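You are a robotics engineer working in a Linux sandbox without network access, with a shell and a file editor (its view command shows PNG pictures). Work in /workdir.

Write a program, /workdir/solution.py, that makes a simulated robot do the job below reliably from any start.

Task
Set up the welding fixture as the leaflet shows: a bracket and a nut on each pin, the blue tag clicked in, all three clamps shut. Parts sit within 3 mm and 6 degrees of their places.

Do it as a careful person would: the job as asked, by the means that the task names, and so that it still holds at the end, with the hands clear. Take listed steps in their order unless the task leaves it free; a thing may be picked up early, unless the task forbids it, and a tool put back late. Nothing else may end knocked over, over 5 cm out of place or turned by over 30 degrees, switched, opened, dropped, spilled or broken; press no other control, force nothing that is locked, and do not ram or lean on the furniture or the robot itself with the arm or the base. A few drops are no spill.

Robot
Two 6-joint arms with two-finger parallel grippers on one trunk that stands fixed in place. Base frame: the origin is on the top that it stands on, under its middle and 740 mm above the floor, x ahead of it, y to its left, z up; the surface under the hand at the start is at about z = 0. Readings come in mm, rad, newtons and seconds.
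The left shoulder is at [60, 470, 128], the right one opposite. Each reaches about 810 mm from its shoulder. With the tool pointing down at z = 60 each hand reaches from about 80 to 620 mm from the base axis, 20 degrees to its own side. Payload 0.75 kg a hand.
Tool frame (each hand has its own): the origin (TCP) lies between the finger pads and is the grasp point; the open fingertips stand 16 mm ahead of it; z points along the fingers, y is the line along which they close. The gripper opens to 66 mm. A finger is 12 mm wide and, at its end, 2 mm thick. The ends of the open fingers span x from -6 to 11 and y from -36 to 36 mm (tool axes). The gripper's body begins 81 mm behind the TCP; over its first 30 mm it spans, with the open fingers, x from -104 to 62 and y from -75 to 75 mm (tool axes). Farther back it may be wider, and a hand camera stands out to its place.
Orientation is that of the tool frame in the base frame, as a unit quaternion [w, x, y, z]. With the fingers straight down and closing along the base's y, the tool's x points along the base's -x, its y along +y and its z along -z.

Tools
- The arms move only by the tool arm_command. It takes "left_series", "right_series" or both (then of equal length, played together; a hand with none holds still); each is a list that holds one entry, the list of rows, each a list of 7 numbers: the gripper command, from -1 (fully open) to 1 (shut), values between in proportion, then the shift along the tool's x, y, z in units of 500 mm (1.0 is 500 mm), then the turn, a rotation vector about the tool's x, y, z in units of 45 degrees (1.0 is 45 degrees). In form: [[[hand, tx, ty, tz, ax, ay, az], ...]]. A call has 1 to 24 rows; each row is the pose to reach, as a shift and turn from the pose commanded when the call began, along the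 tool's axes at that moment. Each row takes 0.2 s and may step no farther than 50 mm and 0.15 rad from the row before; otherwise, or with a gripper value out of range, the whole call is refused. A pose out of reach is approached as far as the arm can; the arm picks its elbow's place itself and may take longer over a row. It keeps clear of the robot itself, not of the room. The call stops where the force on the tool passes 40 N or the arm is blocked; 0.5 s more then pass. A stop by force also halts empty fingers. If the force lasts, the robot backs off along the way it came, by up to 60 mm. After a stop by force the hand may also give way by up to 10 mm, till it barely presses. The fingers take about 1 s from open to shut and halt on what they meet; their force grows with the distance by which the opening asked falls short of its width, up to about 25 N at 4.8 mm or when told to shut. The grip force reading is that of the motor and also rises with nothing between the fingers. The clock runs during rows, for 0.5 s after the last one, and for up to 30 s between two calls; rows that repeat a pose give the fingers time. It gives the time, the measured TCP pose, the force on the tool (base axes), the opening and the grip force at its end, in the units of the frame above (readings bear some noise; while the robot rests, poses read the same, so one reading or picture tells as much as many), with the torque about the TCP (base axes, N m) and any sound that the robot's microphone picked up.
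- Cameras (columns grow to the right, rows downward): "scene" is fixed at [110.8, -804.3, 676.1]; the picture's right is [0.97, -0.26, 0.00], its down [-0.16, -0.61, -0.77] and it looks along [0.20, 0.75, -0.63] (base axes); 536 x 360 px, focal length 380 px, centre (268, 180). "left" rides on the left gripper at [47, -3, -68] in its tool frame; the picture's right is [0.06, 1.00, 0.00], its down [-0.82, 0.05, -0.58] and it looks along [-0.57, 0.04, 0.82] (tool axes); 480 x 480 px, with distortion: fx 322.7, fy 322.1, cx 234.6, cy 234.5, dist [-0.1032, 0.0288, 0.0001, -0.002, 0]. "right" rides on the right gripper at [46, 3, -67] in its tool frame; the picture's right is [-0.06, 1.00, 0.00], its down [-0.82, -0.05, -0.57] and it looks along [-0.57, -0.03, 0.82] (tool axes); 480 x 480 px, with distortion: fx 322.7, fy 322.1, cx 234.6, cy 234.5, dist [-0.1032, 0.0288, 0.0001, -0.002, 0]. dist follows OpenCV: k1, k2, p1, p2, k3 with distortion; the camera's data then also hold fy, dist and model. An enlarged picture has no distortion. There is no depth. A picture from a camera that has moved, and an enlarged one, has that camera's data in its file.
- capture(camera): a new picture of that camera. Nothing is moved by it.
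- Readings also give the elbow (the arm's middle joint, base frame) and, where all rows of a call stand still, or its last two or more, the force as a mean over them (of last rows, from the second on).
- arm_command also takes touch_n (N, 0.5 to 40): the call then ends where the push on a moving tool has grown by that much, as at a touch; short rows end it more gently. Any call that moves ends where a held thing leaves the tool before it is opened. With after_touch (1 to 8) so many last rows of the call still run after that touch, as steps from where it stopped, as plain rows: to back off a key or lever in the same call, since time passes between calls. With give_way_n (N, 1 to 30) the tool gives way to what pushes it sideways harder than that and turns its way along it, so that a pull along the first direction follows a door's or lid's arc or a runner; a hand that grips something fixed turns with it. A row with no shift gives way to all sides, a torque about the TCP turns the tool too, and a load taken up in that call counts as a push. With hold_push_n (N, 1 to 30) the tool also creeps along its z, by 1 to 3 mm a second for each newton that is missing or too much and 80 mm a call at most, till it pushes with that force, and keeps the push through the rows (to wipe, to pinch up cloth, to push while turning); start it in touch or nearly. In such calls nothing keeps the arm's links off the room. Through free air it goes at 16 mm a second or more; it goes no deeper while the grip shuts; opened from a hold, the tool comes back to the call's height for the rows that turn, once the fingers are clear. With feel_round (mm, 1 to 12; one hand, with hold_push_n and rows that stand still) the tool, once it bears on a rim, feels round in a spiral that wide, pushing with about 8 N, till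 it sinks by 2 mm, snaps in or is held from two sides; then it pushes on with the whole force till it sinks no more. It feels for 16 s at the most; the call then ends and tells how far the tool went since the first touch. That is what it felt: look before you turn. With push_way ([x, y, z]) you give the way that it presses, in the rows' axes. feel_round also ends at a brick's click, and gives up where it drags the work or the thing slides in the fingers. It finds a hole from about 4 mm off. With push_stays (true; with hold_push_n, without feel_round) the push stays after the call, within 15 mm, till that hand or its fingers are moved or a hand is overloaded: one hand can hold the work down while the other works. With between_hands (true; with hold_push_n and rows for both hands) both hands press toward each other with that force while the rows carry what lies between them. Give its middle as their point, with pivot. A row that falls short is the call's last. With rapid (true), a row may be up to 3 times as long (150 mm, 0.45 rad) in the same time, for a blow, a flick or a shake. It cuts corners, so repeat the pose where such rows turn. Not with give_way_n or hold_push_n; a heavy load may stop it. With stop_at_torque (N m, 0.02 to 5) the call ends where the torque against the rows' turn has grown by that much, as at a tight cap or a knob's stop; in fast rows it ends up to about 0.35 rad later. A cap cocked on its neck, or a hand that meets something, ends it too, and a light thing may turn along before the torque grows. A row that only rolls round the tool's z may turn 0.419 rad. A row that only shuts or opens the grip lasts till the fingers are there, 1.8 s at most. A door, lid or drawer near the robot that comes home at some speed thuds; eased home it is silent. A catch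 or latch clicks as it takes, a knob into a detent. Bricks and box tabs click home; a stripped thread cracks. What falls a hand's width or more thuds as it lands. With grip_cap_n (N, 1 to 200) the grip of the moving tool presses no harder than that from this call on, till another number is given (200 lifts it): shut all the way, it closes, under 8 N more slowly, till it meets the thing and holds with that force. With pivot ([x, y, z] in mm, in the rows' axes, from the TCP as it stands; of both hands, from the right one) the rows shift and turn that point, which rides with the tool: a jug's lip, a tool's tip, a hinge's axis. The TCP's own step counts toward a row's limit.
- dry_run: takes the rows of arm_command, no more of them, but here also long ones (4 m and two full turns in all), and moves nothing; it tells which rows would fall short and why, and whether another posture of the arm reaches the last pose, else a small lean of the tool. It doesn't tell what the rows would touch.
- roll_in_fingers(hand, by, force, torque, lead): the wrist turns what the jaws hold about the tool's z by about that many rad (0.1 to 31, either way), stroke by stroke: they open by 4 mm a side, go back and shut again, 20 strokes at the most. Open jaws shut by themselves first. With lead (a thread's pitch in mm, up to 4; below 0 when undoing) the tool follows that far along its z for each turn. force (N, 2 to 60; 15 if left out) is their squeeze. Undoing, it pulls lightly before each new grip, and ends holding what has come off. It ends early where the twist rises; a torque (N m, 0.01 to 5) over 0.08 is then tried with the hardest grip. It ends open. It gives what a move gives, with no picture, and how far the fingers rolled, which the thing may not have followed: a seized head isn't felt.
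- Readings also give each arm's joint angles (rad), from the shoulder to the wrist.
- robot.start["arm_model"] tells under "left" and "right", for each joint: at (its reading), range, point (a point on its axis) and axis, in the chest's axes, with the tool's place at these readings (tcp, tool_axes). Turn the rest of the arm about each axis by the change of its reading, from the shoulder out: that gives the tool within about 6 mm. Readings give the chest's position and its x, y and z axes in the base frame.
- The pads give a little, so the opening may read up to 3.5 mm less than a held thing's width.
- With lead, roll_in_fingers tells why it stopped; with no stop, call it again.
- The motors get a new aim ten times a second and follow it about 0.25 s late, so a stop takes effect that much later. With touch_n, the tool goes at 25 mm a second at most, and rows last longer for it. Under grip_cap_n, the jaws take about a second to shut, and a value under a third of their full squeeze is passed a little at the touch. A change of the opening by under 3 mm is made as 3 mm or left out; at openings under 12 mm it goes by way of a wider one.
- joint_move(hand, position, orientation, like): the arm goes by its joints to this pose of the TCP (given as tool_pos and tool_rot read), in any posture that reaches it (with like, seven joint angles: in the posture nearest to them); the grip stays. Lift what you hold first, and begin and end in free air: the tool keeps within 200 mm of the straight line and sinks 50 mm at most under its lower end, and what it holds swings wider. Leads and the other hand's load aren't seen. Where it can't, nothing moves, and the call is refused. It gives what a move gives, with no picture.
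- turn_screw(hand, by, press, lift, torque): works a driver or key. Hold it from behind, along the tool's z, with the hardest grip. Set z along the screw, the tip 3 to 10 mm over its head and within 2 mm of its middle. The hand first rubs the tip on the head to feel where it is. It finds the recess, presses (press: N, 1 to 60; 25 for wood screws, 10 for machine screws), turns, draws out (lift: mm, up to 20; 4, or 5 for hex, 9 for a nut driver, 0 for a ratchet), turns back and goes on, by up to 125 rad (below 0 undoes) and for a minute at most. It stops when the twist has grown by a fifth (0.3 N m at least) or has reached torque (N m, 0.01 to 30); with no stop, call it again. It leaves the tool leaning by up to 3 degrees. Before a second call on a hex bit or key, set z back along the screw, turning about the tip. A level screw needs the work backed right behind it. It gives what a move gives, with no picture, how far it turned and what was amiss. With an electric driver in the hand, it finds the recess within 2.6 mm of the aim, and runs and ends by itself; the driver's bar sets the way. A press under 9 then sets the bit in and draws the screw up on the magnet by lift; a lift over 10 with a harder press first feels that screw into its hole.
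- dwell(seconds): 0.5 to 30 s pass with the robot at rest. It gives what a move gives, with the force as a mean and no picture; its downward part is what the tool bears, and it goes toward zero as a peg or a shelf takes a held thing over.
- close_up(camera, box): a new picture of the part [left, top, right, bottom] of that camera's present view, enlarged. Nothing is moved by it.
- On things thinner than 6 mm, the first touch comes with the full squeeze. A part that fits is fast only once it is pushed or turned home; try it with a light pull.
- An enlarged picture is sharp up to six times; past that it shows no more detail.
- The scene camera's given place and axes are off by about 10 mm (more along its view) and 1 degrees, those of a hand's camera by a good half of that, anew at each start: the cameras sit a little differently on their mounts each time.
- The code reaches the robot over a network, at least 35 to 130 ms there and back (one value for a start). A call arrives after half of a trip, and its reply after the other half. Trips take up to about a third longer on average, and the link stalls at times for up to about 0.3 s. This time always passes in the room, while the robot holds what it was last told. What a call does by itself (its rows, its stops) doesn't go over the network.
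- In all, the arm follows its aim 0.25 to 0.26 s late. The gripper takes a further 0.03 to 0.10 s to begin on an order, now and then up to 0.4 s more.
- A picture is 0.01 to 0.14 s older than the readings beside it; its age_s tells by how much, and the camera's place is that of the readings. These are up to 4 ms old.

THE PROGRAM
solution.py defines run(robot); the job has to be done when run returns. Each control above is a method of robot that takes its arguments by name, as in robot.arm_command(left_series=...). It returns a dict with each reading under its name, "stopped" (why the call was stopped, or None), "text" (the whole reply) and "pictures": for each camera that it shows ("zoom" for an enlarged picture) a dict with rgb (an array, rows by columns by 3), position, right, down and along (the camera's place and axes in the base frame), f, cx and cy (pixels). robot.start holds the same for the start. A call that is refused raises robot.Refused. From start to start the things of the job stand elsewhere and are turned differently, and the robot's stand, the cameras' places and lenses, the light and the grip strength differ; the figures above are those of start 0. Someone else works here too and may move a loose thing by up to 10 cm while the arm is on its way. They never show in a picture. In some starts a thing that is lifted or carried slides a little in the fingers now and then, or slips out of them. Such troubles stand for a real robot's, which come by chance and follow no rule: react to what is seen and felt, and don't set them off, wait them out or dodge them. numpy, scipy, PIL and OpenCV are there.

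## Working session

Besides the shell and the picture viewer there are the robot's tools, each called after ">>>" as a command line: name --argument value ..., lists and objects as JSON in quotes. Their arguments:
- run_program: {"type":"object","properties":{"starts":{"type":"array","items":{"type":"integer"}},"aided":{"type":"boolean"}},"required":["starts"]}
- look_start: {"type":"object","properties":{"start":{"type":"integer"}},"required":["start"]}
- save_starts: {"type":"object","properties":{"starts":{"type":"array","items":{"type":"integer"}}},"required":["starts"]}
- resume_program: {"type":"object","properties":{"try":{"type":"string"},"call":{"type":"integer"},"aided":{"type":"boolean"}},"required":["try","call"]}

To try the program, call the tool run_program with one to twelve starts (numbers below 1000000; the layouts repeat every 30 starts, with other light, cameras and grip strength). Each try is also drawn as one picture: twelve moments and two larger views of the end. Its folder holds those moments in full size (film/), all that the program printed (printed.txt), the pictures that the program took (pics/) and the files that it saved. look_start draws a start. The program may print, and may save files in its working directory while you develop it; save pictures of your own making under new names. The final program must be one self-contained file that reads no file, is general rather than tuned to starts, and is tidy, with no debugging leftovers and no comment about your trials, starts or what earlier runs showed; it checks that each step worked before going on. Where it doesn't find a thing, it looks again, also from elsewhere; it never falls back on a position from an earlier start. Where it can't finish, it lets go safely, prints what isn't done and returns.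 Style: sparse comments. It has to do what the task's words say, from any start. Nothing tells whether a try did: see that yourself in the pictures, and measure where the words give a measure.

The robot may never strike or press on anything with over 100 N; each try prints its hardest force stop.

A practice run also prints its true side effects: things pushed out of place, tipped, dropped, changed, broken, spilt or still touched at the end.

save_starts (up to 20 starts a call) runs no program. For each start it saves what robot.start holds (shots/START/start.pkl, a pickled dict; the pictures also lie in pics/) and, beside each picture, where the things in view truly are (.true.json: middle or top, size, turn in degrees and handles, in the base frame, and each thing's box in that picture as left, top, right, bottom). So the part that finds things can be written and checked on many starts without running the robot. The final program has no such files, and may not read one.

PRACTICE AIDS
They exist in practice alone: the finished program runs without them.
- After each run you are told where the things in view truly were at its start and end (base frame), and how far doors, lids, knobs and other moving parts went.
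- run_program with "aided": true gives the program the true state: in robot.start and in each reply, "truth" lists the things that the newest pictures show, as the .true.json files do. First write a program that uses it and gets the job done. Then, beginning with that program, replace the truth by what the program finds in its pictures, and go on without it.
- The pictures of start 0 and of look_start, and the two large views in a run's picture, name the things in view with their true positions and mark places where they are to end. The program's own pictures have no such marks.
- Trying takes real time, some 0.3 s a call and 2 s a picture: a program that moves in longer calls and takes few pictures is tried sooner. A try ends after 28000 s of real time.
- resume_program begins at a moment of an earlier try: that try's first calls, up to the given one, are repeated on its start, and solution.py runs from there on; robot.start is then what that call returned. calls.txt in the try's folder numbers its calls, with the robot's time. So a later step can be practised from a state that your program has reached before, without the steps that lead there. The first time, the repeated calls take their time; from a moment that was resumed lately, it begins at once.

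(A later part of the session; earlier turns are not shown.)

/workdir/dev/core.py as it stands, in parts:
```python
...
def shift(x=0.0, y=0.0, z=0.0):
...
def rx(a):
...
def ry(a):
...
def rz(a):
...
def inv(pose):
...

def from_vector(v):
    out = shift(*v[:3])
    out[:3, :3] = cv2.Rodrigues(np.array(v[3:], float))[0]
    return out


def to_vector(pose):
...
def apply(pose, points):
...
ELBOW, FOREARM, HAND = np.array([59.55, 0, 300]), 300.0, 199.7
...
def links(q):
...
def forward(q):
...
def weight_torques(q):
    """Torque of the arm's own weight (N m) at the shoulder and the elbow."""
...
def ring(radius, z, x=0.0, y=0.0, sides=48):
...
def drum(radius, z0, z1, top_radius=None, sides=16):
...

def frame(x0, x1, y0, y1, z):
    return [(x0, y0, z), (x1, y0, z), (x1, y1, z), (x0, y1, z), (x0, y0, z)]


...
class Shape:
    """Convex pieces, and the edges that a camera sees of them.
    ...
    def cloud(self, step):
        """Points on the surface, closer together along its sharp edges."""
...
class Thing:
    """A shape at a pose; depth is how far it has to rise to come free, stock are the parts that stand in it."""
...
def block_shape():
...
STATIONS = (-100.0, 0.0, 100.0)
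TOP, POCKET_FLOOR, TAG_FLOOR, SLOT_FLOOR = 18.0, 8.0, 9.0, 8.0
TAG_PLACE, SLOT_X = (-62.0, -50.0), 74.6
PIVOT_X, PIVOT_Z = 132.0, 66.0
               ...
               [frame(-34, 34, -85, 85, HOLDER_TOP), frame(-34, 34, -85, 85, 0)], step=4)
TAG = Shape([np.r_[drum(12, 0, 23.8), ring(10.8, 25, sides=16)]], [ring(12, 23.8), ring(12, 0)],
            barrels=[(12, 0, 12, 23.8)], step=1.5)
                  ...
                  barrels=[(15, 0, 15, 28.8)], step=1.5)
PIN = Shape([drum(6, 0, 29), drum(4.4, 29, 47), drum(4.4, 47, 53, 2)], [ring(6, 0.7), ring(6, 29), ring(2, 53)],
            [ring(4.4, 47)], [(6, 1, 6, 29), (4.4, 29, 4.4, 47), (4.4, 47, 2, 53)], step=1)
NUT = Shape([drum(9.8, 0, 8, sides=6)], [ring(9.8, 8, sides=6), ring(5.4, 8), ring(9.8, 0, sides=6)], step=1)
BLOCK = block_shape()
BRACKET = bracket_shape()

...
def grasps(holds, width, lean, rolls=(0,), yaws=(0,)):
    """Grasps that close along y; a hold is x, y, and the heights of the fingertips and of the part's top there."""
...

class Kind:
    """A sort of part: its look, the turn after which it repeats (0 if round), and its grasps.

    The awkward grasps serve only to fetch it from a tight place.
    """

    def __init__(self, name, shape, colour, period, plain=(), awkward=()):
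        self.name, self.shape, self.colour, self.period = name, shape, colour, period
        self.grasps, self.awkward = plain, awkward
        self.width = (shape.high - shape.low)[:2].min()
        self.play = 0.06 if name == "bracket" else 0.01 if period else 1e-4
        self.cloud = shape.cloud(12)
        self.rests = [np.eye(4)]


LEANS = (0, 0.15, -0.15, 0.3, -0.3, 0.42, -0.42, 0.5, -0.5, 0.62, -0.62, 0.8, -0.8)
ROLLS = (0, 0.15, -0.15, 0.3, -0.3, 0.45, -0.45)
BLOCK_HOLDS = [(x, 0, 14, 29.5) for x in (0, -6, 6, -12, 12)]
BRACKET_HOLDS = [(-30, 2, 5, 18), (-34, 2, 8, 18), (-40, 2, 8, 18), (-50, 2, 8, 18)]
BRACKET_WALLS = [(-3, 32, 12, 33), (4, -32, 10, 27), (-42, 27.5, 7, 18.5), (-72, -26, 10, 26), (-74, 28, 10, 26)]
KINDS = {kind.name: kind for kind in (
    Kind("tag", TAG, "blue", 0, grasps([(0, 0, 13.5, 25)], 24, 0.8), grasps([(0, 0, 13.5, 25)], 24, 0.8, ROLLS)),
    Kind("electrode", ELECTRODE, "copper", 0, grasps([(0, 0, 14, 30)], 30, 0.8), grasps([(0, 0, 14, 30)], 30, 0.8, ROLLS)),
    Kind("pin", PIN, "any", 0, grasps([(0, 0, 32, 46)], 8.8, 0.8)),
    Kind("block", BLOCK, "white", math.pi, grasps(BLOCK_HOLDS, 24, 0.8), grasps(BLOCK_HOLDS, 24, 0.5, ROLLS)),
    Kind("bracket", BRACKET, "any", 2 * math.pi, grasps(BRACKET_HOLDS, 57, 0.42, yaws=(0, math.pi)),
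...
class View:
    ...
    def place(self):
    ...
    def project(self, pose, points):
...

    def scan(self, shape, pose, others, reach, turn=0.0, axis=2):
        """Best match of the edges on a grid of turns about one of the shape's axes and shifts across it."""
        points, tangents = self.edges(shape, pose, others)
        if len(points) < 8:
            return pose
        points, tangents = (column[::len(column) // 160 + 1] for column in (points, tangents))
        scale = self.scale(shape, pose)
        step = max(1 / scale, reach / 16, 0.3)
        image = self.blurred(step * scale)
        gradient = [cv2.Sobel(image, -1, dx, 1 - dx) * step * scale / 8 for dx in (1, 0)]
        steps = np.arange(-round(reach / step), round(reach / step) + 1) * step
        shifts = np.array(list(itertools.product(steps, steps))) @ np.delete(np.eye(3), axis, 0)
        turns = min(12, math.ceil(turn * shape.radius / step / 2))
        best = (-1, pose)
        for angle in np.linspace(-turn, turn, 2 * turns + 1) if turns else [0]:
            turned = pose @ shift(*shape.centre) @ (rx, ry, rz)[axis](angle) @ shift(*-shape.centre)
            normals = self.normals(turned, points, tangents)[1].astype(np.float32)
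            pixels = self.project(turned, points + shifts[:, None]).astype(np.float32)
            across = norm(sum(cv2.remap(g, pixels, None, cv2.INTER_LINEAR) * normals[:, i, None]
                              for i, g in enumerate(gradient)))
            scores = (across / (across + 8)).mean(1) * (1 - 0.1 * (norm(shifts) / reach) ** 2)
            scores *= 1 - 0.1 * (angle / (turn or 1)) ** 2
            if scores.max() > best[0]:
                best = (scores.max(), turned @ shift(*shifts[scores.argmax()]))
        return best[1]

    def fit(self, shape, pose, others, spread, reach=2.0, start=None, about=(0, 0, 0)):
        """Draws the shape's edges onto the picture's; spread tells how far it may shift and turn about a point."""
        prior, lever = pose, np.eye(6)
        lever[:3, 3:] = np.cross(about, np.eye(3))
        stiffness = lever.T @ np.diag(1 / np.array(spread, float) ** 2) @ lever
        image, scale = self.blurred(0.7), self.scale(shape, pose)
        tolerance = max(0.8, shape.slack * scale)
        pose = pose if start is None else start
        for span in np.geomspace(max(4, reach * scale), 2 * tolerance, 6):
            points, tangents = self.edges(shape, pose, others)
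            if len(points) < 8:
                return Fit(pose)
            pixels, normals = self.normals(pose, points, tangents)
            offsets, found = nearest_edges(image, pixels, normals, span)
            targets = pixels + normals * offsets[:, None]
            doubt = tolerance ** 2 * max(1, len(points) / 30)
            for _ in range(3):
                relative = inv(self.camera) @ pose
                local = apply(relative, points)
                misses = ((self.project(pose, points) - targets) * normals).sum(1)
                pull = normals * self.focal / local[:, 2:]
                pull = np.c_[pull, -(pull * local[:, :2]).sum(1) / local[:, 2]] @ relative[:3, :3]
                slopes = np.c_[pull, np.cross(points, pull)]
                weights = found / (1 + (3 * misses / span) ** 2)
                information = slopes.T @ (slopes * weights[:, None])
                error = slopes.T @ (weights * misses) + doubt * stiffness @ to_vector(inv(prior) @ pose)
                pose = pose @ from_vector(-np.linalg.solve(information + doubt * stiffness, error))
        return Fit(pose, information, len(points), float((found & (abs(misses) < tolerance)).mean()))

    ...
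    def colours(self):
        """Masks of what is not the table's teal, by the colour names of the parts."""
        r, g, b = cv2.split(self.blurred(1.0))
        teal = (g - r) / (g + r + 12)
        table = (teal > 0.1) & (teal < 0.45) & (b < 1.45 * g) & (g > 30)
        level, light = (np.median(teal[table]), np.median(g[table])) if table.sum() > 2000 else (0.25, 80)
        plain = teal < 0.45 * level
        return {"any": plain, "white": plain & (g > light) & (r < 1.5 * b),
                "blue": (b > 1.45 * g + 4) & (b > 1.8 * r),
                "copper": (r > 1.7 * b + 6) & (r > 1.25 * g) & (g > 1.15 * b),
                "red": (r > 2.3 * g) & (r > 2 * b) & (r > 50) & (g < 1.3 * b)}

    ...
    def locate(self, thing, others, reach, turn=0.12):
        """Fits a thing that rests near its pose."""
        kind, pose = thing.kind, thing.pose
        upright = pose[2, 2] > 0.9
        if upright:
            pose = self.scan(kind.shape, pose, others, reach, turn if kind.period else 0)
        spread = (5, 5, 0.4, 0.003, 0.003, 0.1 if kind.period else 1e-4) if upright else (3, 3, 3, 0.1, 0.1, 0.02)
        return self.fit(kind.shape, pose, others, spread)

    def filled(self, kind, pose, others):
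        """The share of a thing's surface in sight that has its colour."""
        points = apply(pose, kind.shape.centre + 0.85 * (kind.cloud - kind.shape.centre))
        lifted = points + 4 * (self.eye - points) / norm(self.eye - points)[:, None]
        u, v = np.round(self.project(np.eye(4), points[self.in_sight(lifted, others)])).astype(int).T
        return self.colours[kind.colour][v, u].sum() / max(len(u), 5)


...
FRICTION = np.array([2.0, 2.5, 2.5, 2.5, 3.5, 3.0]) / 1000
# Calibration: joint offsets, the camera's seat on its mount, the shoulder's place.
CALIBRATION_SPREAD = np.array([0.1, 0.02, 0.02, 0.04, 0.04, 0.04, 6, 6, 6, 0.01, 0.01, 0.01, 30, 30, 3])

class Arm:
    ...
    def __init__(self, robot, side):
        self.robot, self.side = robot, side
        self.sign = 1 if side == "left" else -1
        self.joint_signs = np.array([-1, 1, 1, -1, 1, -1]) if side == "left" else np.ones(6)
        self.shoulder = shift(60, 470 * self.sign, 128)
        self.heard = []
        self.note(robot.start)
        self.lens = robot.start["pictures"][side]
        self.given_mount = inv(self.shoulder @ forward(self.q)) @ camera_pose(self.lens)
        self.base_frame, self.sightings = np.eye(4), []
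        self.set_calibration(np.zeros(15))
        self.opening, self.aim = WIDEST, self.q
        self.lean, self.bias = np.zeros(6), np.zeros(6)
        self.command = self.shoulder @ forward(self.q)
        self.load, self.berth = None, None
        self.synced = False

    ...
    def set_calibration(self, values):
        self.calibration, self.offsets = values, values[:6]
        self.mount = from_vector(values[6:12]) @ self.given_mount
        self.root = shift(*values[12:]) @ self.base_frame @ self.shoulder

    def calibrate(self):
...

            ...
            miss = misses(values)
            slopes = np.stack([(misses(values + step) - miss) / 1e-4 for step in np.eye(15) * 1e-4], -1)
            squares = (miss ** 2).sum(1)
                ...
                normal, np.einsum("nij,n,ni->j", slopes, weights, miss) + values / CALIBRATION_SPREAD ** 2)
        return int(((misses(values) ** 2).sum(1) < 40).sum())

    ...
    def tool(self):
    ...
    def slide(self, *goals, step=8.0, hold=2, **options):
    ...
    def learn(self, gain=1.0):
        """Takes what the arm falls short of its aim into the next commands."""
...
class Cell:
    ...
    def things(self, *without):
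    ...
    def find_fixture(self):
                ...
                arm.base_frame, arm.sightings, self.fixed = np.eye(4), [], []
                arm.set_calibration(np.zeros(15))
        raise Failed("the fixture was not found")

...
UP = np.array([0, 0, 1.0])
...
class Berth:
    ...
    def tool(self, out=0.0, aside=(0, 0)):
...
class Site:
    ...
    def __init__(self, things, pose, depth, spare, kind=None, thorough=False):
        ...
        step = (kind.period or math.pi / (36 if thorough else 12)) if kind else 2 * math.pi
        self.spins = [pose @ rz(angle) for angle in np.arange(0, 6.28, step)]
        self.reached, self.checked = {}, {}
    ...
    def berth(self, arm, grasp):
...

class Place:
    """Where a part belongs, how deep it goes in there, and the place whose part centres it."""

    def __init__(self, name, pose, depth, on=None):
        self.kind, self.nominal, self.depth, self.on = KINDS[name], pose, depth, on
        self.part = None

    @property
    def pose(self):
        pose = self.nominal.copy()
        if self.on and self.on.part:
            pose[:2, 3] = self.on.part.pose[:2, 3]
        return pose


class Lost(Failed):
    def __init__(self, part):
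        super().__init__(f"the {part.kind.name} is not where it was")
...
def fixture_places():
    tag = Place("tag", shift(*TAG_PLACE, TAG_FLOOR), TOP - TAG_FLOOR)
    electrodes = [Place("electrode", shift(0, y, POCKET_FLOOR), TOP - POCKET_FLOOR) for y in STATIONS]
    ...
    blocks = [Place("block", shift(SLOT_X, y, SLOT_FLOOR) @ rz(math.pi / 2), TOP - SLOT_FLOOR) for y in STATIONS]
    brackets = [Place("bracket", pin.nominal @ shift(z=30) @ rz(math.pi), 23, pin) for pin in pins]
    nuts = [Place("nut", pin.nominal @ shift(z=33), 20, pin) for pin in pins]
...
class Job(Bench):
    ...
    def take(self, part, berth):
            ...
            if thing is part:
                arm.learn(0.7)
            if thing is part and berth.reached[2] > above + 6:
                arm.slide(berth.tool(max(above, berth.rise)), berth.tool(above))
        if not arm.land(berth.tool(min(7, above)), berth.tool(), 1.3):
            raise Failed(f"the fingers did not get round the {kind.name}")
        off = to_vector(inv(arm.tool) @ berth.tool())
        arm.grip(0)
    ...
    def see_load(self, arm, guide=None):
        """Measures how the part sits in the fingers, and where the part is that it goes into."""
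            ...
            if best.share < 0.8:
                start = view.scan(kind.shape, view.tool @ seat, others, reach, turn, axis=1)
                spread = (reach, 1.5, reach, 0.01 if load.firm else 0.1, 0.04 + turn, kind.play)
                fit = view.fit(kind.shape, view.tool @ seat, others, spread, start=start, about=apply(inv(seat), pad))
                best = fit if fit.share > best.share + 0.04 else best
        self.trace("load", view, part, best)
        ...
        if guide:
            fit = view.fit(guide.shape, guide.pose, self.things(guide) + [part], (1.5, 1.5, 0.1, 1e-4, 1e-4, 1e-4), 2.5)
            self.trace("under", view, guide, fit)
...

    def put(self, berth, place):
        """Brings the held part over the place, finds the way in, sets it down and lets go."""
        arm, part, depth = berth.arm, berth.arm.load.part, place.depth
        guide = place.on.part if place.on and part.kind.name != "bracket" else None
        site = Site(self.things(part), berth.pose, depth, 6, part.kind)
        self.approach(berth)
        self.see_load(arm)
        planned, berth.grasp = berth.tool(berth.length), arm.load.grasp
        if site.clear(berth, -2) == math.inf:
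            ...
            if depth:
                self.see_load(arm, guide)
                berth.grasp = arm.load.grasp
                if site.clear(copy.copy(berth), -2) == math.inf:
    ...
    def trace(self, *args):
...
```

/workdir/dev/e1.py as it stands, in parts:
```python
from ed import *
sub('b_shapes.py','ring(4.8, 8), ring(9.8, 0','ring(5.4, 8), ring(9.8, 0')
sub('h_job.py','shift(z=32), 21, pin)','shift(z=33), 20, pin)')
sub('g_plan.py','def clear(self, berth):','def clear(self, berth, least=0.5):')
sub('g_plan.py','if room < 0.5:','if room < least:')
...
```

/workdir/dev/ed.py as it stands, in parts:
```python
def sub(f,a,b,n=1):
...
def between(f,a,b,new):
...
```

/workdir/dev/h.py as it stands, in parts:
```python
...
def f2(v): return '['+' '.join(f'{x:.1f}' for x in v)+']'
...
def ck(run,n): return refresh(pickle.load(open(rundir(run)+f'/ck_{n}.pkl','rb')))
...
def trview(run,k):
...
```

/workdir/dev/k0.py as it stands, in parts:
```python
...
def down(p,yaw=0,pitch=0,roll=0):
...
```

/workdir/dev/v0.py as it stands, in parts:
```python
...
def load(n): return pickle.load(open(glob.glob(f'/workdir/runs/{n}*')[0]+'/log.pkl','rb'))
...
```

View /workdir/v/a.png

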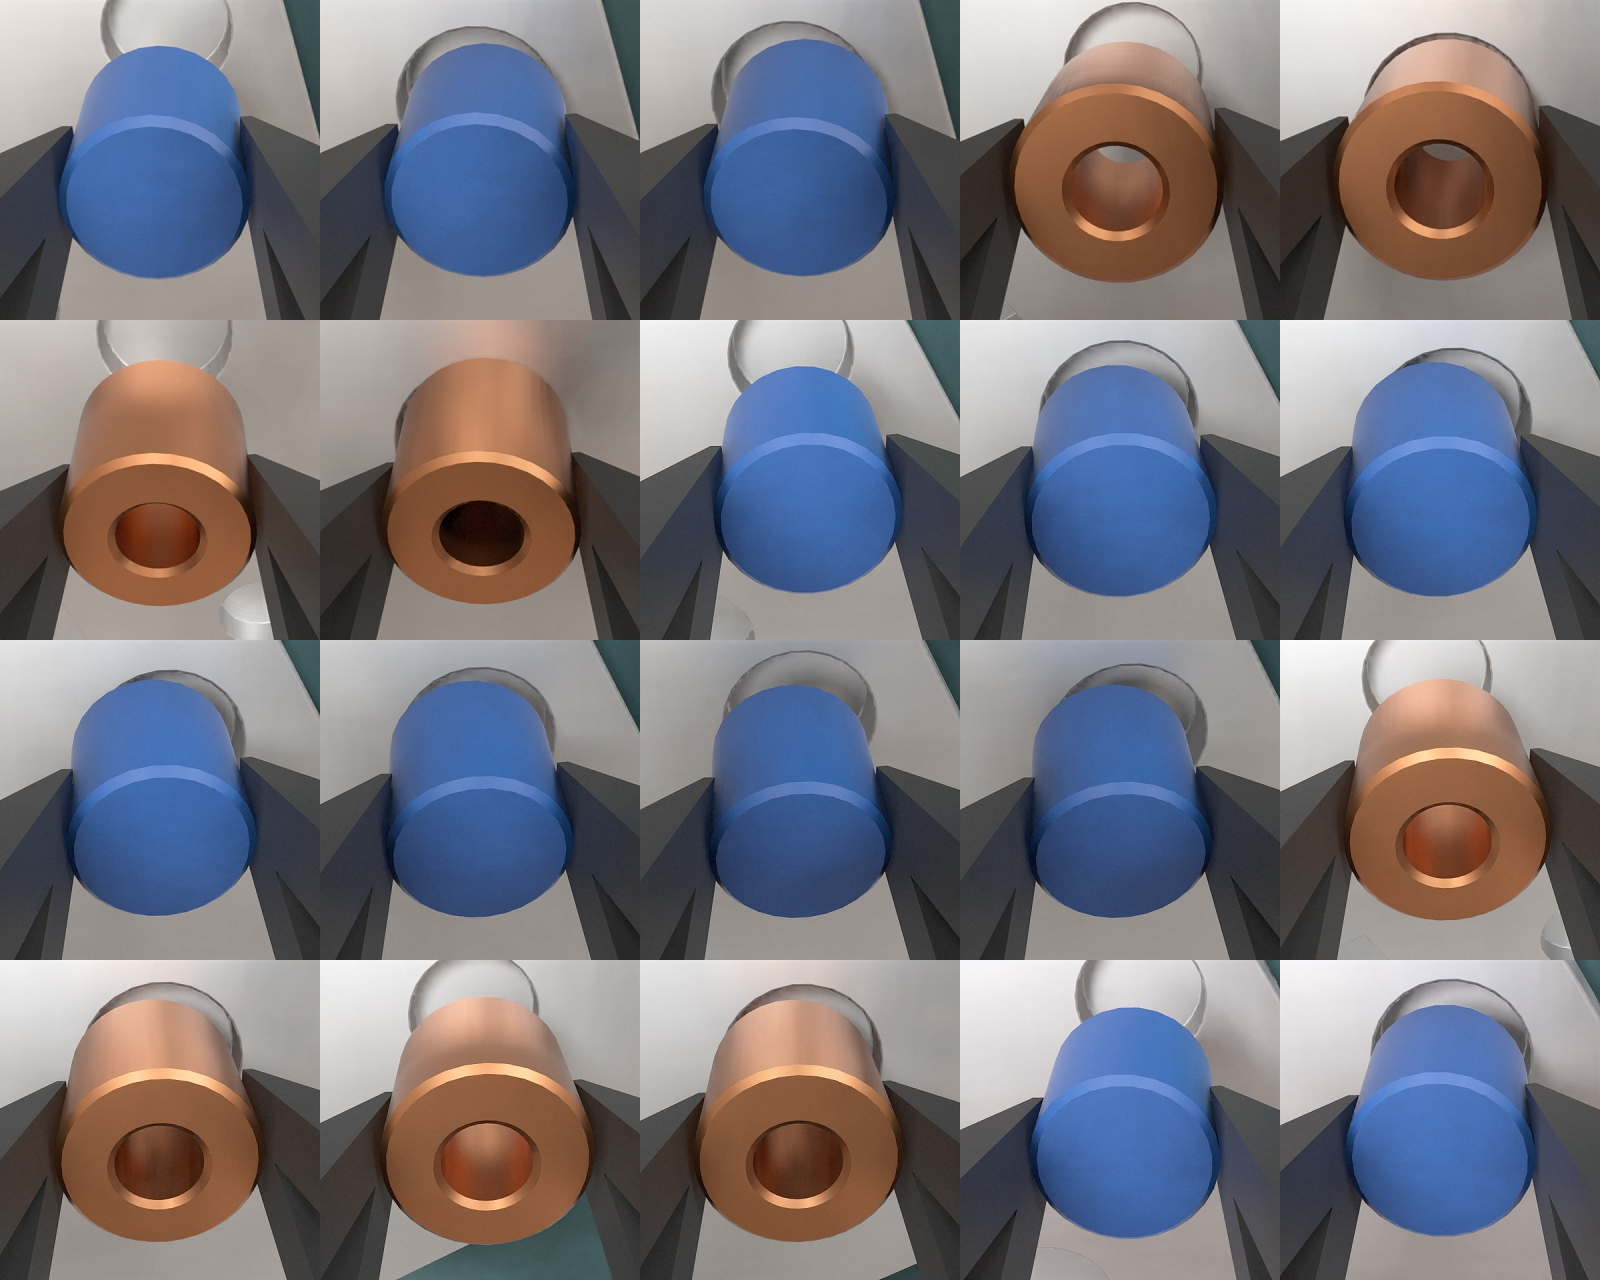

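```bash
cd /workdir/dev; cat > r3.py <<'EOF'
from h import *
from scipy.optimize import least_squares
data=[]
for s in (0,1,2):
    j=ck(f'039_start{s}',sorted(int(f.split('_')[-1][:-4]) for f in glob.glob(f'/workdir/runs/039_start{s}/ck_*'))[1])
    for a in j.arms: data.append((s,a))
def torq(q):
    fr=links(q);t=weight_torques(q)
    com=apply(fr[3],(108,0,18))-fr[2][:3,3];g=np.array([0,0,-.00981*.84])
    m=np.cross(com,g)+np.cross(apply(fr[2],(47,0,10))-fr[2][:3,3],g*.115/.84)
    t[3]=m@fr[1][:3,0];t[4]=m@fr[2][:3,1];t[5]=np.cross(com,g)@fr[3][:3,0]
    return t
ext={'none':(0,1,lambda q,e:q,None),
 'sag12':(2,.005,lambda q,e:q+np.r_[0,e,0,0,0]*torq(q),None),
 'sag1-4':(4,.01,lambda q,e:q+np.r_[0,e,0]*torq(q),None),
 'scale':(6,.02,lambda q,e:q*(1+e),None),
 'tilt':(2,.02,lambda q,e:q,lambda e:rx(e[0])@ry(e[1])),
 'sin':(12,.02,lambda q,e:q+e[:6]*np.sin(q)+e[6:]*np.cos(q),None),
 'sign':(4,.01,lambda q,e:q+np.r_[0,e,0]*np.tanh(torq(q)[:]/.05),None)}
for s,a in data:
    print(s,a.side,len(a.sightings))
    for name,(n,sp,f,g) in ext.items():
        def res(v):
            a.set_calibration(v[:15]);e=v[15:]
            root=a.root@(g(e) if g else np.eye(4))
            return np.r_[np.concatenate([w@to_vector(cam@inv(root@forward(f(q,e)+a.offsets)@a.mount)) for q,cam,w in a.sightings]),v[:15]/CALIBRATION_SPREAD,e/sp]
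        r=least_squares(res,np.r_[a.calibration,np.zeros(n)],x_scale=np.r_[CALIBRATION_SPREAD,np.full(n,sp)],loss='soft_l1',f_scale=3)
        print('   ',name,round(2*r.cost),f2(r.x[15:]*1000))
EOF
OMP_NUM_THREADS=1 python3 r3.py
```

```text
0 right 13
    none 179 []
    sag12 176 [-0.2 -3.8]
    sag1-4 171 [0.0 -4.2 4.8 0.9]
    scale 168 [1.7 4.7 4.1 -3.5 2.6 0.2]
    tilt 133 [-2.5 7.8]
    sin 158 [2.0 15.1 0.9 -2.8 3.7 0.9 -2.1 18.9 -6.1 -1.0 -2.9 0.2]
    sign 175 [-1.3 1.1 0.7 0.4]
0 left 12
    none 169 []
    sag12 168 [-0.1 1.0]
    sag1-4 167 [-0.2 0.2 -2.0 -0.2]
    scale 160 [-2.3 -2.0 0.8 2.7 2.1 -0.5]
    tilt 142 [-2.8 3.5]
    sin 149 [-5.0 -0.6 -3.2 1.3 5.7 -0.9 -0.0 7.4 -0.8 -11.3 -0.8 -1.6]
    sign 169 [-0.1 -1.4 -0.1 0.0]
1 right 20
    none 698 []
    sag12 698 [-0.0 0.3]
    sag1-4 668 [-0.3 -3.0 -8.7 -1.6]
    scale 677 [-1.8 0.4 2.8 5.6 4.5 -0.2]
    tilt 176 [-0.4 -17.9]
    sin 670 [5.1 1.8 -6.1 5.6 4.2 -0.2 5.5 7.7 -3.4 -4.7 -3.6 -0.1]
    sign 692 [2.0 0.7 -0.7 -0.0]
1 left 11
    none 91 []
    sag12 90 [0.1 -0.3]
    sag1-4 88 [-0.0 -1.5 -2.3 1.9]
    scale 88 [-0.2 1.5 1.6 1.9 1.0 0.1]
    tilt 41 [-6.4 4.7]
    sin 84 [8.7 3.7 -3.2 2.1 7.7 -0.1 -5.5 5.4 -3.5 9.3 0.2 -0.5]
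    sign 90 [-0.3 -1.4 -0.2 3.0]
2 right 11
    none 144 []
    sag12 139 [0.2 3.2]
    sag1-4 127 [0.4 3.7 7.2 6.5]
    scale 130 [2.9 1.2 -2.2 -4.0 -5.3 0.1]
    tilt 86 [-6.6 -4.0]
    sin 125 [0.7 0.3 2.4 -4.0 -11.2 0.7 -3.8 -1.7 3.9 -6.6 5.0 -0.1]
    sign 141 [1.9 0.2 0.6 0.7]
2 left 12
    none 230 []
    sag12 230 [-0.0 0.3]
    sag1-4 224 [-0.2 -1.0 -0.8 5.0]
    scale 221 [1.4 -1.0 -1.4 0.5 -3.3 0.1]
    tilt 228 [-2.8 -0.4]
    sin 219 [-6.7 -1.5 -1.8 1.0 -2.0 0.3 5.1 -0.7 1.5 -11.3 3.1 -0.5]
    sign 227 [0.4 -1.1 -0.4 0.4]
```

```bash
cd /workdir/dev; cat > r3.py <<'EOF'
from h import *
from scipy.optimize import least_squares
data=[]
for s in (0,1,2):
    j=ck(f'039_start{s}',sorted(int(f.split('_')[-1][:-4]) for f in glob.glob(f'/workdir/runs/039_start{s}/ck_*'))[1])
    for a in j.arms: data.append((s,a))
def torq(q):
    fr=links(q);t=weight_torques(q)
    com=apply(fr[3],(108,0,18))-fr[2][:3,3];g=np.array([0,0,-.00981*.84])
    m=np.cross(com,g)+np.cross(apply(fr[2],(47,0,10))-fr[2][:3,3],g*.115/.84)
    t[3]=m@fr[1][:3,0];t[4]=m@fr[2][:3,1];t[5]=np.cross(com,g)@fr[3][:3,0]
    return t
def fk(q,d=np.zeros(9),L=np.zeros(3)):
    upper = rz(q[0]) @rx(d[0])@ ry(q[1])
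    fore = upper @ shift(*ELBOW+(0,0,L[0])) @rx(d[1])@rz(d[2])@ ry(q[2] - math.pi / 2)@rz(d[3])
    wrist = fore @ rx(q[3]) @ shift(FOREARM+L[1]) @rz(d[4])@ ry(q[4])@rz(d[5])
    return wrist@rx(q[5])@shift(HAND)@ry(math.pi/2)
ext={'none':(0,1,lambda q,e:fk(q)),
 'sag12':(2,.005,lambda q,e:fk(q+np.r_[0,e,0,0,0]*torq(q))),
 'sag1-4':(4,.01,lambda q,e:fk(q+np.r_[0,e,0]*torq(q))),
 'scale':(6,.02,lambda q,e:fk(q*(1+e))),
 'twist':(6,.01,lambda q,e:fk(q,e)),
 'len':(2,.003,lambda q,e:fk(q,L=e*1000)),
 'sign':(4,.01,lambda q,e:fk(q+np.r_[0,e,0]*np.tanh(torq(q)[:]/.05)))}
for s,a in data:
    print(s,a.side,len(a.sightings))
    for name,(n,sp,f) in ext.items():
        def res(v):
            a.set_calibration(v[:15]);e=v[17:]
            root=a.root@rx(v[15])@ry(v[16])
            return np.r_[np.concatenate([w@to_vector(cam@inv(root@f(q+a.offsets,e)@a.mount)) for q,cam,w in a.sightings]),v[:15]/CALIBRATION_SPREAD,v[15:17]/.015,e/sp]
        r=least_squares(res,np.r_[a.calibration,np.zeros(n+2)],x_scale=np.r_[CALIBRATION_SPREAD,.01,.01,np.full(n,sp)],loss='soft_l1',f_scale=3)
        print('   ',name,round(2*r.cost),f2(r.x[17:]*1000) if n else f2(r.x*np.r_[[57.3]*6,1,1,1,[57.3]*3,1,1,1,57.3,57.3])+f2((r.fun[:-17].reshape(-1,6)**2).sum(1)))
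EOF
OMP_NUM_THREADS=1 python3 r3.py
```

```text
0 right 13
    none 133 [1.6 -0.6 0.2 0.9 -1.7 -3.0 7.5 5.4 -13.9 0.4 0.2 -0.2 17.8 -4.7 1.1 -0.1 0.4][44.6 16.1 5.1 7.9 7.4 3.7 1.6 8.2 9.5 22.4 6.0 6.7 4.9]
    sag12 130 [-0.1 -4.1]
    sag1-4 129 [-0.1 -4.6 -1.1 -0.6]
    scale 122 [3.0 5.3 5.0 0.5 4.5 0.2]
    twist 130 [-1.1 -1.3 1.7 -2.9 3.7 0.3]
    len 127 [1.1 1.5]
    sign 133 [-1.9 1.1 -0.0 -0.0]
0 left 12
    none 142 [2.3 0.1 -0.4 -1.0 0.6 -0.7 -6.6 -3.9 0.5 -0.2 0.1 -0.0 -9.9 -2.8 -0.2 -0.2 0.2][4.4 2.7 1.9 14.1 18.8 20.5 3.7 3.3 21.6 44.5 28.7 2.4]
    sag12 142 [0.0 0.3]
    sag1-4 129 [-0.4 -1.5 -13.1 -4.0]
    scale 124 [-4.5 -2.1 1.9 7.9 4.3 -0.7]
    twist 131 [0.5 0.8 -2.0 0.9 -2.8 2.0]
    len 141 [0.1 0.5]
    sign 136 [-0.8 -1.8 -1.3 -0.4]
1 right 20
    none 176 [-2.4 1.0 0.3 1.7 0.0 -0.7 -0.4 -4.6 1.9 0.2 0.2 -0.0 -10.7 15.8 0.8 -0.0 -1.0][3.0 1.7 20.5 5.3 5.6 9.4 5.2 21.6 1.5 13.1 5.6 2.9 7.9 18.2 28.1 8.7 19.4 6.8 5.5 7.1]
    sag12 175 [-0.1 -0.3]
    sag1-4 175 [-0.2 -0.8 0.4 1.2]
    scale 171 [-0.8 -0.6 1.0 -0.5 0.6 -0.2]
    twist 171 [-1.4 0.2 -0.8 1.3 -0.9 -0.4]
    len 176 [0.0 0.2]
    sign 174 [3.5 0.9 0.4 0.1]
1 left 11
    none 41 [-1.3 0.1 -0.3 -1.7 -0.5 -0.7 1.5 2.4 -2.0 -0.6 -0.3 -0.0 16.5 19.8 0.2 -0.4 0.3][4.4 1.9 2.7 5.2 6.0 2.7 3.2 1.8 4.4 1.6 5.2]
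    sag12 41 [0.1 -0.4]
    sag1-4 39 [-0.0 -1.5 -2.3 1.9]
    scale 40 [-0.9 0.4 0.6 0.8 0.5 -0.1]
    twist 38 [1.2 -0.4 -2.2 3.5 -3.0 1.7]
    len 41 [0.3 0.1]
    sign 40 [-0.1 -1.7 -0.1 3.7]
2 right 11
    none 86 [2.1 0.1 0.2 -0.8 -2.7 0.0 4.1 5.7 -8.9 0.1 -0.2 0.0 -0.7 -21.3 1.8 -0.4 -0.2][6.0 5.4 15.2 3.7 19.4 5.0 3.8 2.7 5.3 16.8 5.9]
    sag12 84 [0.2 2.0]
    sag1-4 83 [0.2 2.4 2.1 0.9]
    scale 79 [0.7 2.1 1.3 -2.9 -1.1 -0.1]
    twist 74 [-1.7 -1.3 -0.5 3.8 -0.5 2.6]
    len 85 [0.4 0.1]
    sign 85 [0.6 0.9 0.4 -0.1]
2 left 12
    none 228 [1.6 0.2 -0.3 1.5 -0.4 -0.1 -3.2 -4.0 10.5 -0.1 0.1 -0.0 -26.5 -22.9 0.3 -0.2 -0.0][6.4 1.8 256.0 3.1 4.3 3.6 6.8 31.7 4.9 28.1 2.6 23.8]
    sag12 228 [-0.0 0.0]
    sag1-4 222 [-0.1 -1.2 -0.6 5.6]
    scale 218 [1.5 -0.8 -1.6 -1.3 -4.0 0.2]
    twist 213 [2.7 0.6 0.1 2.9 -2.3 -0.7]
    len 227 [-0.2 -0.5]
    sign 226 [-0.5 -2.0 -0.4 0.4]
```

```bash
cd /workdir/dev; cat > r2.py <<'EOF'
from h import *
ims=[]
for s,ks in ((0,(3,4,9,10,14)),(1,(3,4,7,15,16,20)),(2,(3,4))):
    for k in ks:
        v,kind,p0,p1=trview(f'039_start{s}',k)
        r,pose=(12.8,shift(*TAG_PLACE)) if kind=='tag' else (15.8,shift(0,round(p1[1,3]/100)*100))
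        o=[Thing(KINDS[kind].shape,p1)]
        sh=Shape([drum(r,TOP-1,TOP)],[ring(r,TOP)],step=1)
        st=v.scan(sh,pose,o,3)
        f=v.fit(sh,pose,o,(2,2,.1,1e-4,1e-4,1e-4),1.5,start=st)
        print(s,k,kind,f2((f.pose-pose)[:3,3]),f.count,round(f.share,2),'h',round(p1[2,3]))
        R,A=np.meshgrid(np.linspace(r-3,r+3,97),np.linspace(0,2*np.pi,400),indexing='ij')
        px=v.project(f.pose,np.dstack([R*np.cos(A),R*np.sin(A),R*0+TOP])).astype(np.float32)
        im=cv2.remap(v.rgb,px,None,cv2.INTER_LINEAR)[...,::-1].copy();im[48,::6]=(0,255,255);ims.append(im)
ims.append(ims[0]*0)
cv2.imwrite('/workdir/v/a.png',cv2.resize(np.hstack([np.vstack(ims[:7]),np.vstack(ims[7:])]),None,fx=1.5,fy=1.5))
EOF
OMP_NUM_THREADS=1 python3 r2.py
```

```text
0 3 tag [-0.4 -0.2 0.0] 23 0.91 h 59
0 4 tag [-0.1 -0.2 0.0] 33 1.0 h 25
0 9 electrode [-0.3 -0.2 0.0] 42 0.98 h 57
0 10 electrode [0.0 0.0 0.0] 0 0.0 h 25
0 14 electrode [-0.3 -0.0 -0.0] 25 1.0 h 61
1 3 tag [-1.2 1.2 0.0] 25 0.96 h 57
1 4 tag [-1.6 1.7 0.0] 38 0.97 h 26
1 7 tag [-1.5 1.7 0.0] 29 1.0 h 25
1 15 electrode [-1.1 0.4 0.0] 29 0.93 h 58
1 16 electrode [-1.4 0.8 0.0] 41 0.98 h 25
1 20 electrode [-0.2 0.6 0.0] 31 0.87 h 58
2 3 tag [0.0 1.0 0.0] 26 0.96 h 58
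2 4 tag [-0.5 0.8 0.0] 40 0.97 h 25
```

View /workdir/v/a.png

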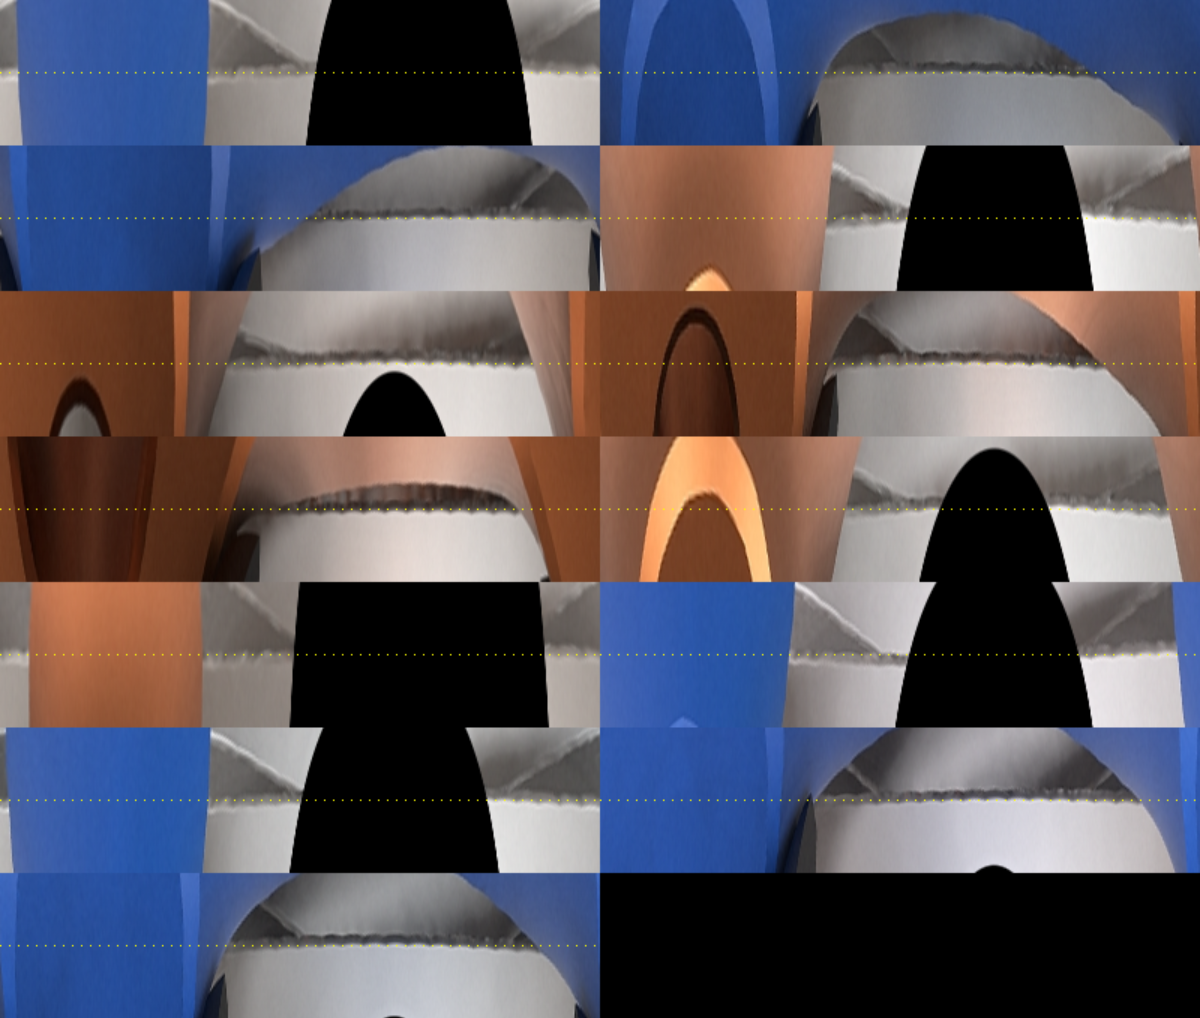

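```bash
cd /workdir/dev; cat > /tmp/e.py <<'EOF'
from ed import *
# calibration with the shoulder's tilt
sub('d_arm.py',"the shoulder's place.","the shoulder's place and tilt.")
sub('d_arm.py',"30, 30, 3])","30, 30, 3, 0.012, 0.012])")
sub('d_arm.py',"self.set_calibration(np.zeros(15))","self.set_calibration(0 * CALIBRATION_SPREAD)")
sub('e_cell.py',"arm.set_calibration(np.zeros(15))","arm.set_calibration(0 * CALIBRATION_SPREAD)")
sub('d_arm.py',"self.root = shift(*values[12:]) @ self.base_frame @ self.shoulder","self.root = shift(*values[12:15]) @ self.base_frame @ self.shoulder @ rx(values[15]) @ ry(values[16])")
sub('d_arm.py',"np.eye(15) * 1e-4","np.eye(len(values)) * 1e-4")
sub('d_arm.py',"< 40).sum())","< 30).sum())")
# shapes
between('b_shapes.py','TAG = Shape(','PIN = Shape(','''TAG = Shape([puck(12, 25)], [ring(12, 1.2), ring(12, 23.8)], barrels=[(12, 1.2, 12, 23.8)], step=1.5)
ELECTRODE = Shape([puck(15, 30)], [ring(15, 1.2), ring(15, 28.8)] + [ring(r, z) for r in (7.3, 13.8) for z in (0, 30)],
                  barrels=[(15, 1.2, 15, 28.8)], step=1.5)
''')
sub('b_shapes.py','def frame(','''def puck(radius, height):
    return np.r_[drum(radius, 1.2, height - 1.2), drum(radius - 1.2, 0, height)]


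def frame(''')
sub('b_shapes.py','''BLOCK = block_shape()
''','''BLOCK = block_shape()
''')
between('b_shapes.py','class Kind:','LEANS =','''class Kind:
    """A sort of part: its look, the turn after which it repeats (0 if round), and its grasps.

    The awkward grasps serve only to fetch it from a tight place. tumbles are the turns that lay it
    on another side; a reversible part is the same upside down.
    """

    def __init__(self, name, shape, colour, period, plain=(), awkward=(), tumbles=(), reversible=False):
        self.name, self.shape, self.colour, self.period = name, shape, colour, period
        self.grasps, self.awkward = plain, awkward
        self.width = (shape.high - shape.low)[:2].min()
        self.play = 0.06 if name == "bracket" else 0.01 if period else 1e-4
        self.cloud = shape.cloud(12)
        self.rests = [shift(z=-apply(turn, self.cloud)[:, 2].min()) @ turn for turn in (np.eye(4), *tumbles)]
        self.flips = [np.eye(4), shift(z=shape.high[2]) @ rx(math.pi)][:1 + reversible]


ON_END, ON_SIDE = ry(math.pi / 2), rx(math.pi / 2)
''')
between('b_shapes.py','    Kind("tag"','    Kind("block"','''    Kind("tag", TAG, "blue", 0, grasps([(0, 0, 13.5, 25)], 24, 0.8), grasps([(0, 0, 13.5, 25)], 24, 0.8, ROLLS),
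         [ON_END], True),
    Kind("electrode", ELECTRODE, "copper", 0, grasps([(0, 0, 14, 30)], 30, 0.8), grasps([(0, 0, 14, 30)], 30, 0.8, ROLLS),
         [ON_END], True),
    Kind("pin", PIN, "any", 0, grasps([(0, 0, 32, 46)], 8.8, 0.8), grasps([(0, 0, 36, 39)], 8.8, 0.8), [ON_END]),
''')
# vision
sub('c_vision.py','''"copper": (r > 1.7 * b + 6) & (r > 1.25 * g) & (g > 1.15 * b),''','''"copper": (r > 1.7 * b + 6) & (r > 1.25 * g) & (g > 1.15 * b) | (r > 235) & (r > 1.3 * b), "glare": r > 235,''')
sub('c_vision.py','''return self.colours[kind.colour][v, u].sum()''','''return (self.colours[kind.colour] | self.colours["glare"])[v, u].sum()''')
between('c_vision.py','    def scan(self','        points, tangents = self.edges','''    def scan(self, shape, pose, others, reach, turn=0.0, axes=None):
        """Best match of the edges on a grid of turns about z and shifts across it, in a frame fixed to the shape."""
        axes = shift(*shape.centre) if axes is None else axes
''')
sub('c_vision.py','@ np.delete(np.eye(3), axis, 0)','@ axes[:3, :2].T')
sub('c_vision.py','turned = pose @ shift(*shape.centre) @ (rx, ry, rz)[axis](angle) @ shift(*-shape.centre)','turned = pose @ axes @ rz(angle) @ inv(axes)')
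between('c_vision.py','    def fit(self','        stiffness =','''    def fit(self, shape, pose, others, spread, reach=2.0, start=None, axes=np.eye(4)):
        """Draws the shape's edges onto the picture's; spread tells how far it may shift and turn in the axes."""
        prior, lever = pose, np.kron(np.eye(2), axes[:3, :3].T)
        lever[:3, 3:] = axes[:3, :3].T @ np.cross(axes[:3, 3], np.eye(3))
''')
between('c_vision.py','        kind, pose = thing.kind, thing.pose','    def filled','''        shape, axes = thing.shape, inv(thing.pose)
        axes[:3, 3] = shape.centre
        turn *= bool(thing.kind.period) or thing.pose[2, 2] < 0.9
        pose = self.scan(shape, thing.pose, others, reach, turn, axes)
        return self.fit(shape, pose, others, (5, 5, 1, 0.003, 0.003, turn + 1e-4), axes=axes)

''')
# planning
sub('g_plan.py','''self.spins = [pose @ rz(angle) for angle in np.arange(0, 6.28, step)]''','''flips = kind.flips if kind and pose[2, 2] < 0.9 else [np.eye(4)]
        self.spins = [pose @ flip @ rz(angle) for flip in flips for angle in np.arange(0, 6.28, step)]''')
# job
between('h_job.py','class Place:','class Lost','''class Place:
    """Where a part belongs, how deep it goes in there, and the rim or the other place's part that centres it."""

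    def __init__(self, name, pose, depth, on=None, rim=None):
        self.kind, self.nominal, self.depth, self.on = KINDS[name], pose, depth, on
        self.rim = rim and Shape([np.r_[rim, np.array(rim) - UP]], [rim], step=1)
        self.part = None

    @property
    def pose(self):
        pose = self.nominal.copy()
        if self.on and self.on.part:
            pose[:2, 3] = self.on.part.pose[:2, 3]
        return pose


''')
between('h_job.py','    tag = Place(','    brackets = ','''    tag = Place("tag", shift(*TAG_PLACE, TOP - 9), 9, rim=ring(12.8, 9).tolist())
    electrodes = [Place("electrode", shift(0, y, TOP - 10), 10, rim=ring(15.8, 10).tolist()) for y in STATIONS]
    pins = [Place("pin", under.nominal, 30, under) for under in electrodes]
    blocks = [Place("block", shift(SLOT_X, y, TOP - 10) @ rz(math.pi / 2), 10, rim=frame(-40.2, 40.2, -12.6, 12.6, 10))
              for y in STATIONS]
''')
sub('b_shapes.py','''TOP, POCKET_FLOOR, TAG_FLOOR, SLOT_FLOOR = 18.0, 8.0, 9.0, 8.0
TAG_PLACE, SLOT_X = (-62.0, -50.0), 74.6''','''TOP, TAG_PLACE, SLOT_X = 18.0, (-62.0, -50.0), 74.6''')
between('h_job.py','''                start = view.scan(kind.shape, view.tool @ seat''','''                best = fit if''','''                axes = shift(*apply(inv(seat), pad)) @ rotation(inv(seat)) @ ON_SIDE
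                start = view.scan(kind.shape, view.tool @ seat, others, reach, turn, axes)
                spread = (reach, reach, 1.5, 0.01 if load.firm else 0.1, max(kind.play, 0.01), 0.04 + turn)
                fit = view.fit(kind.shape, view.tool @ seat, others, spread, start=start, axes=axes)
''')
between('h_job.py','''            fit = view.fit(guide.shape''','''    def put(''','''            others = self.things(guide) + [part]
            start = view.scan(guide.shape, guide.pose, others, 2.5)
            fit = view.fit(guide.shape, guide.pose, others, (2, 2, 0.1, 1e-4, 1e-4, 1e-4), 1.5, start)
            self.trace("under", view, guide, fit)
            if fit.count > 22 and fit.share > 0.65:
                guide.pose = fit.pose

''')
sub('h_job.py','''        guide = place.on.part if place.on and part.kind.name != "bracket" else None
''','''        guide = Thing(place.rim, place.pose) if place.rim else place.on and place.on.part
''')
sub('h_job.py','''        self.see_load(arm)
        planned, berth.grasp''','''        self.see_load(arm, guide)
        planned, berth.grasp''')
sub('h_job.py','''        arm.learn(0.7)
        for turn in range(4):
            arm.slide(berth.tool(depth + 7))
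''','''        arm.learn(0.7)
        for turn in range(4):
            if guide:
                berth.pose = shift(*(guide.pose - berth.pose)[:2, 3]) @ berth.pose
            arm.slide(berth.tool(depth + 7))
''')
sub('a_geometry.py','def from_vector','''def rotation(pose):
    return shift(*-pose[:3, 3]) @ pose


def from_vector''')
sub('c_vision.py','''        shape, axes = thing.shape, inv(thing.pose)
        axes[:3, 3] = shape.centre
''','''        shape, axes = thing.shape, shift(*thing.shape.centre) @ rotation(thing.pose).T
''')
EOF
PYTHONPATH=. python3 /tmp/e.py; python3 build.py; sed -n '/def see_load/,/def lower/p' core.py
```

```text
    def see_load(self, arm, guide=None):
        """Measures how the part sits in the fingers, and where the part is that it goes into."""
        load, others = arm.load, self.things()
        part, kind = load.part, load.part.kind
        part.pose = arm.tool @ load.seat
        view = arm.look(np.r_[part.corners, guide.corners] if guide else part.corners, 6)
        askew, pad = math.atan(load.seat[2, 1] / load.seat[1, 1]), np.array([3, 0, 9])
        seats = [load.seat, shift(*pad) @ rx(-askew) @ shift(*-pad) @ load.seat][:1 if load.firm else 2]
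        best = Fit(part.pose)
        for (reach, turn), seat in itertools.product(((2, 0), (6, 0.15), (14, 0.4)), seats):
            if best.share < 0.8:
                axes = shift(*apply(inv(seat), pad)) @ rotation(inv(seat)) @ ON_SIDE
                start = view.scan(kind.shape, view.tool @ seat, others, reach, turn, axes)
                spread = (reach, reach, 1.5, 0.01 if load.firm else 0.1, max(kind.play, 0.01), 0.04 + turn)
                fit = view.fit(kind.shape, view.tool @ seat, others, spread, start=start, axes=axes)
                best = fit if fit.share > best.share + 0.04 else best
        self.trace("load", view, part, best)
        if best.share < 0.5:
            raise Failed(f"the {kind.name} is not seen in the fingers")
        part.pose, load.seat = best.pose, inv(view.tool) @ best.pose
        if guide:
            others = self.things(guide) + [part]
            start = view.scan(guide.shape, guide.pose, others, 2.5)
            fit = view.fit(guide.shape, guide.pose, others, (2, 2, 0.1, 1e-4, 1e-4, 1e-4), 1.5, start)
            self.trace("under", view, guide, fit)
            if fit.count > 22 and fit.share > 0.65:
                guide.pose = fit.pose

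    def put(self, berth, place):
        """Brings the held part over the place, finds the way in, sets it down and lets go."""
        arm, part, depth = berth.arm, berth.arm.load.part, place.depth
        guide = Thing(place.rim, place.pose) if place.rim else place.on and place.on.part
        site = Site(self.things(part), berth.pose, depth, 6, part.kind)
        self.approach(berth)
        self.see_load(arm, guide)
        planned, berth.grasp = berth.tool(berth.length), arm.load.grasp
        if site.clear(berth, -2) == math.inf:
            raise Failed(f"the {part.kind.name} has slid too far in the fingers")
        if norm(to_vector(inv(planned) @ berth.tool(berth.length))[3:]) > 0.12:
            self.approach(berth)
        arm.learn(0.7)
        for turn in range(4):
            if guide:
                berth.pose = shift(*(guide.pose - berth.pose)[:2, 3]) @ berth.pose
            arm.slide(berth.tool(depth + 7))
            if depth:
                self.see_load(arm, guide)
                berth.grasp = arm.load.grasp
                if site.clear(copy.copy(berth), -2) == math.inf:
                    raise Failed(f"the {part.kind.name} has slid too far in the fingers")
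            if guide:
                berth.pose = shift(*(guide.pose - berth.pose)[:2, 3]) @ berth.pose
            print("  over", berth.reached)
            if norm(arm.tool[:3, 3] - arm.tool_at(arm.aim)[:3, 3]) < 5:
                arm.learn(0.5)
            self.trace("over", berth)
            if self.enter(berth, depth, 0.6 + 0.4 * turn) if depth else self.lower(berth, depth, (0, 0)):
                break
        else:
            raise Failed(f"the {part.kind.name} does not go in")
        part.pose, part.depth, arm.load = berth.pose, depth, None
        arm.grip(berth.opening)
        berth.leave()
        arm.grip(berth.opening + 14)
        self.sight(arm, part, 3 if depth else 8)
        if depth and apart(part.pose, berth.pose) > 2.5:
            raise Failed(f"the {part.kind.name} is not in its place")
        if guide:
            part.pose[:2, 3] = guide.pose[:2, 3]

    def lower(self, berth, depth, aside):
```

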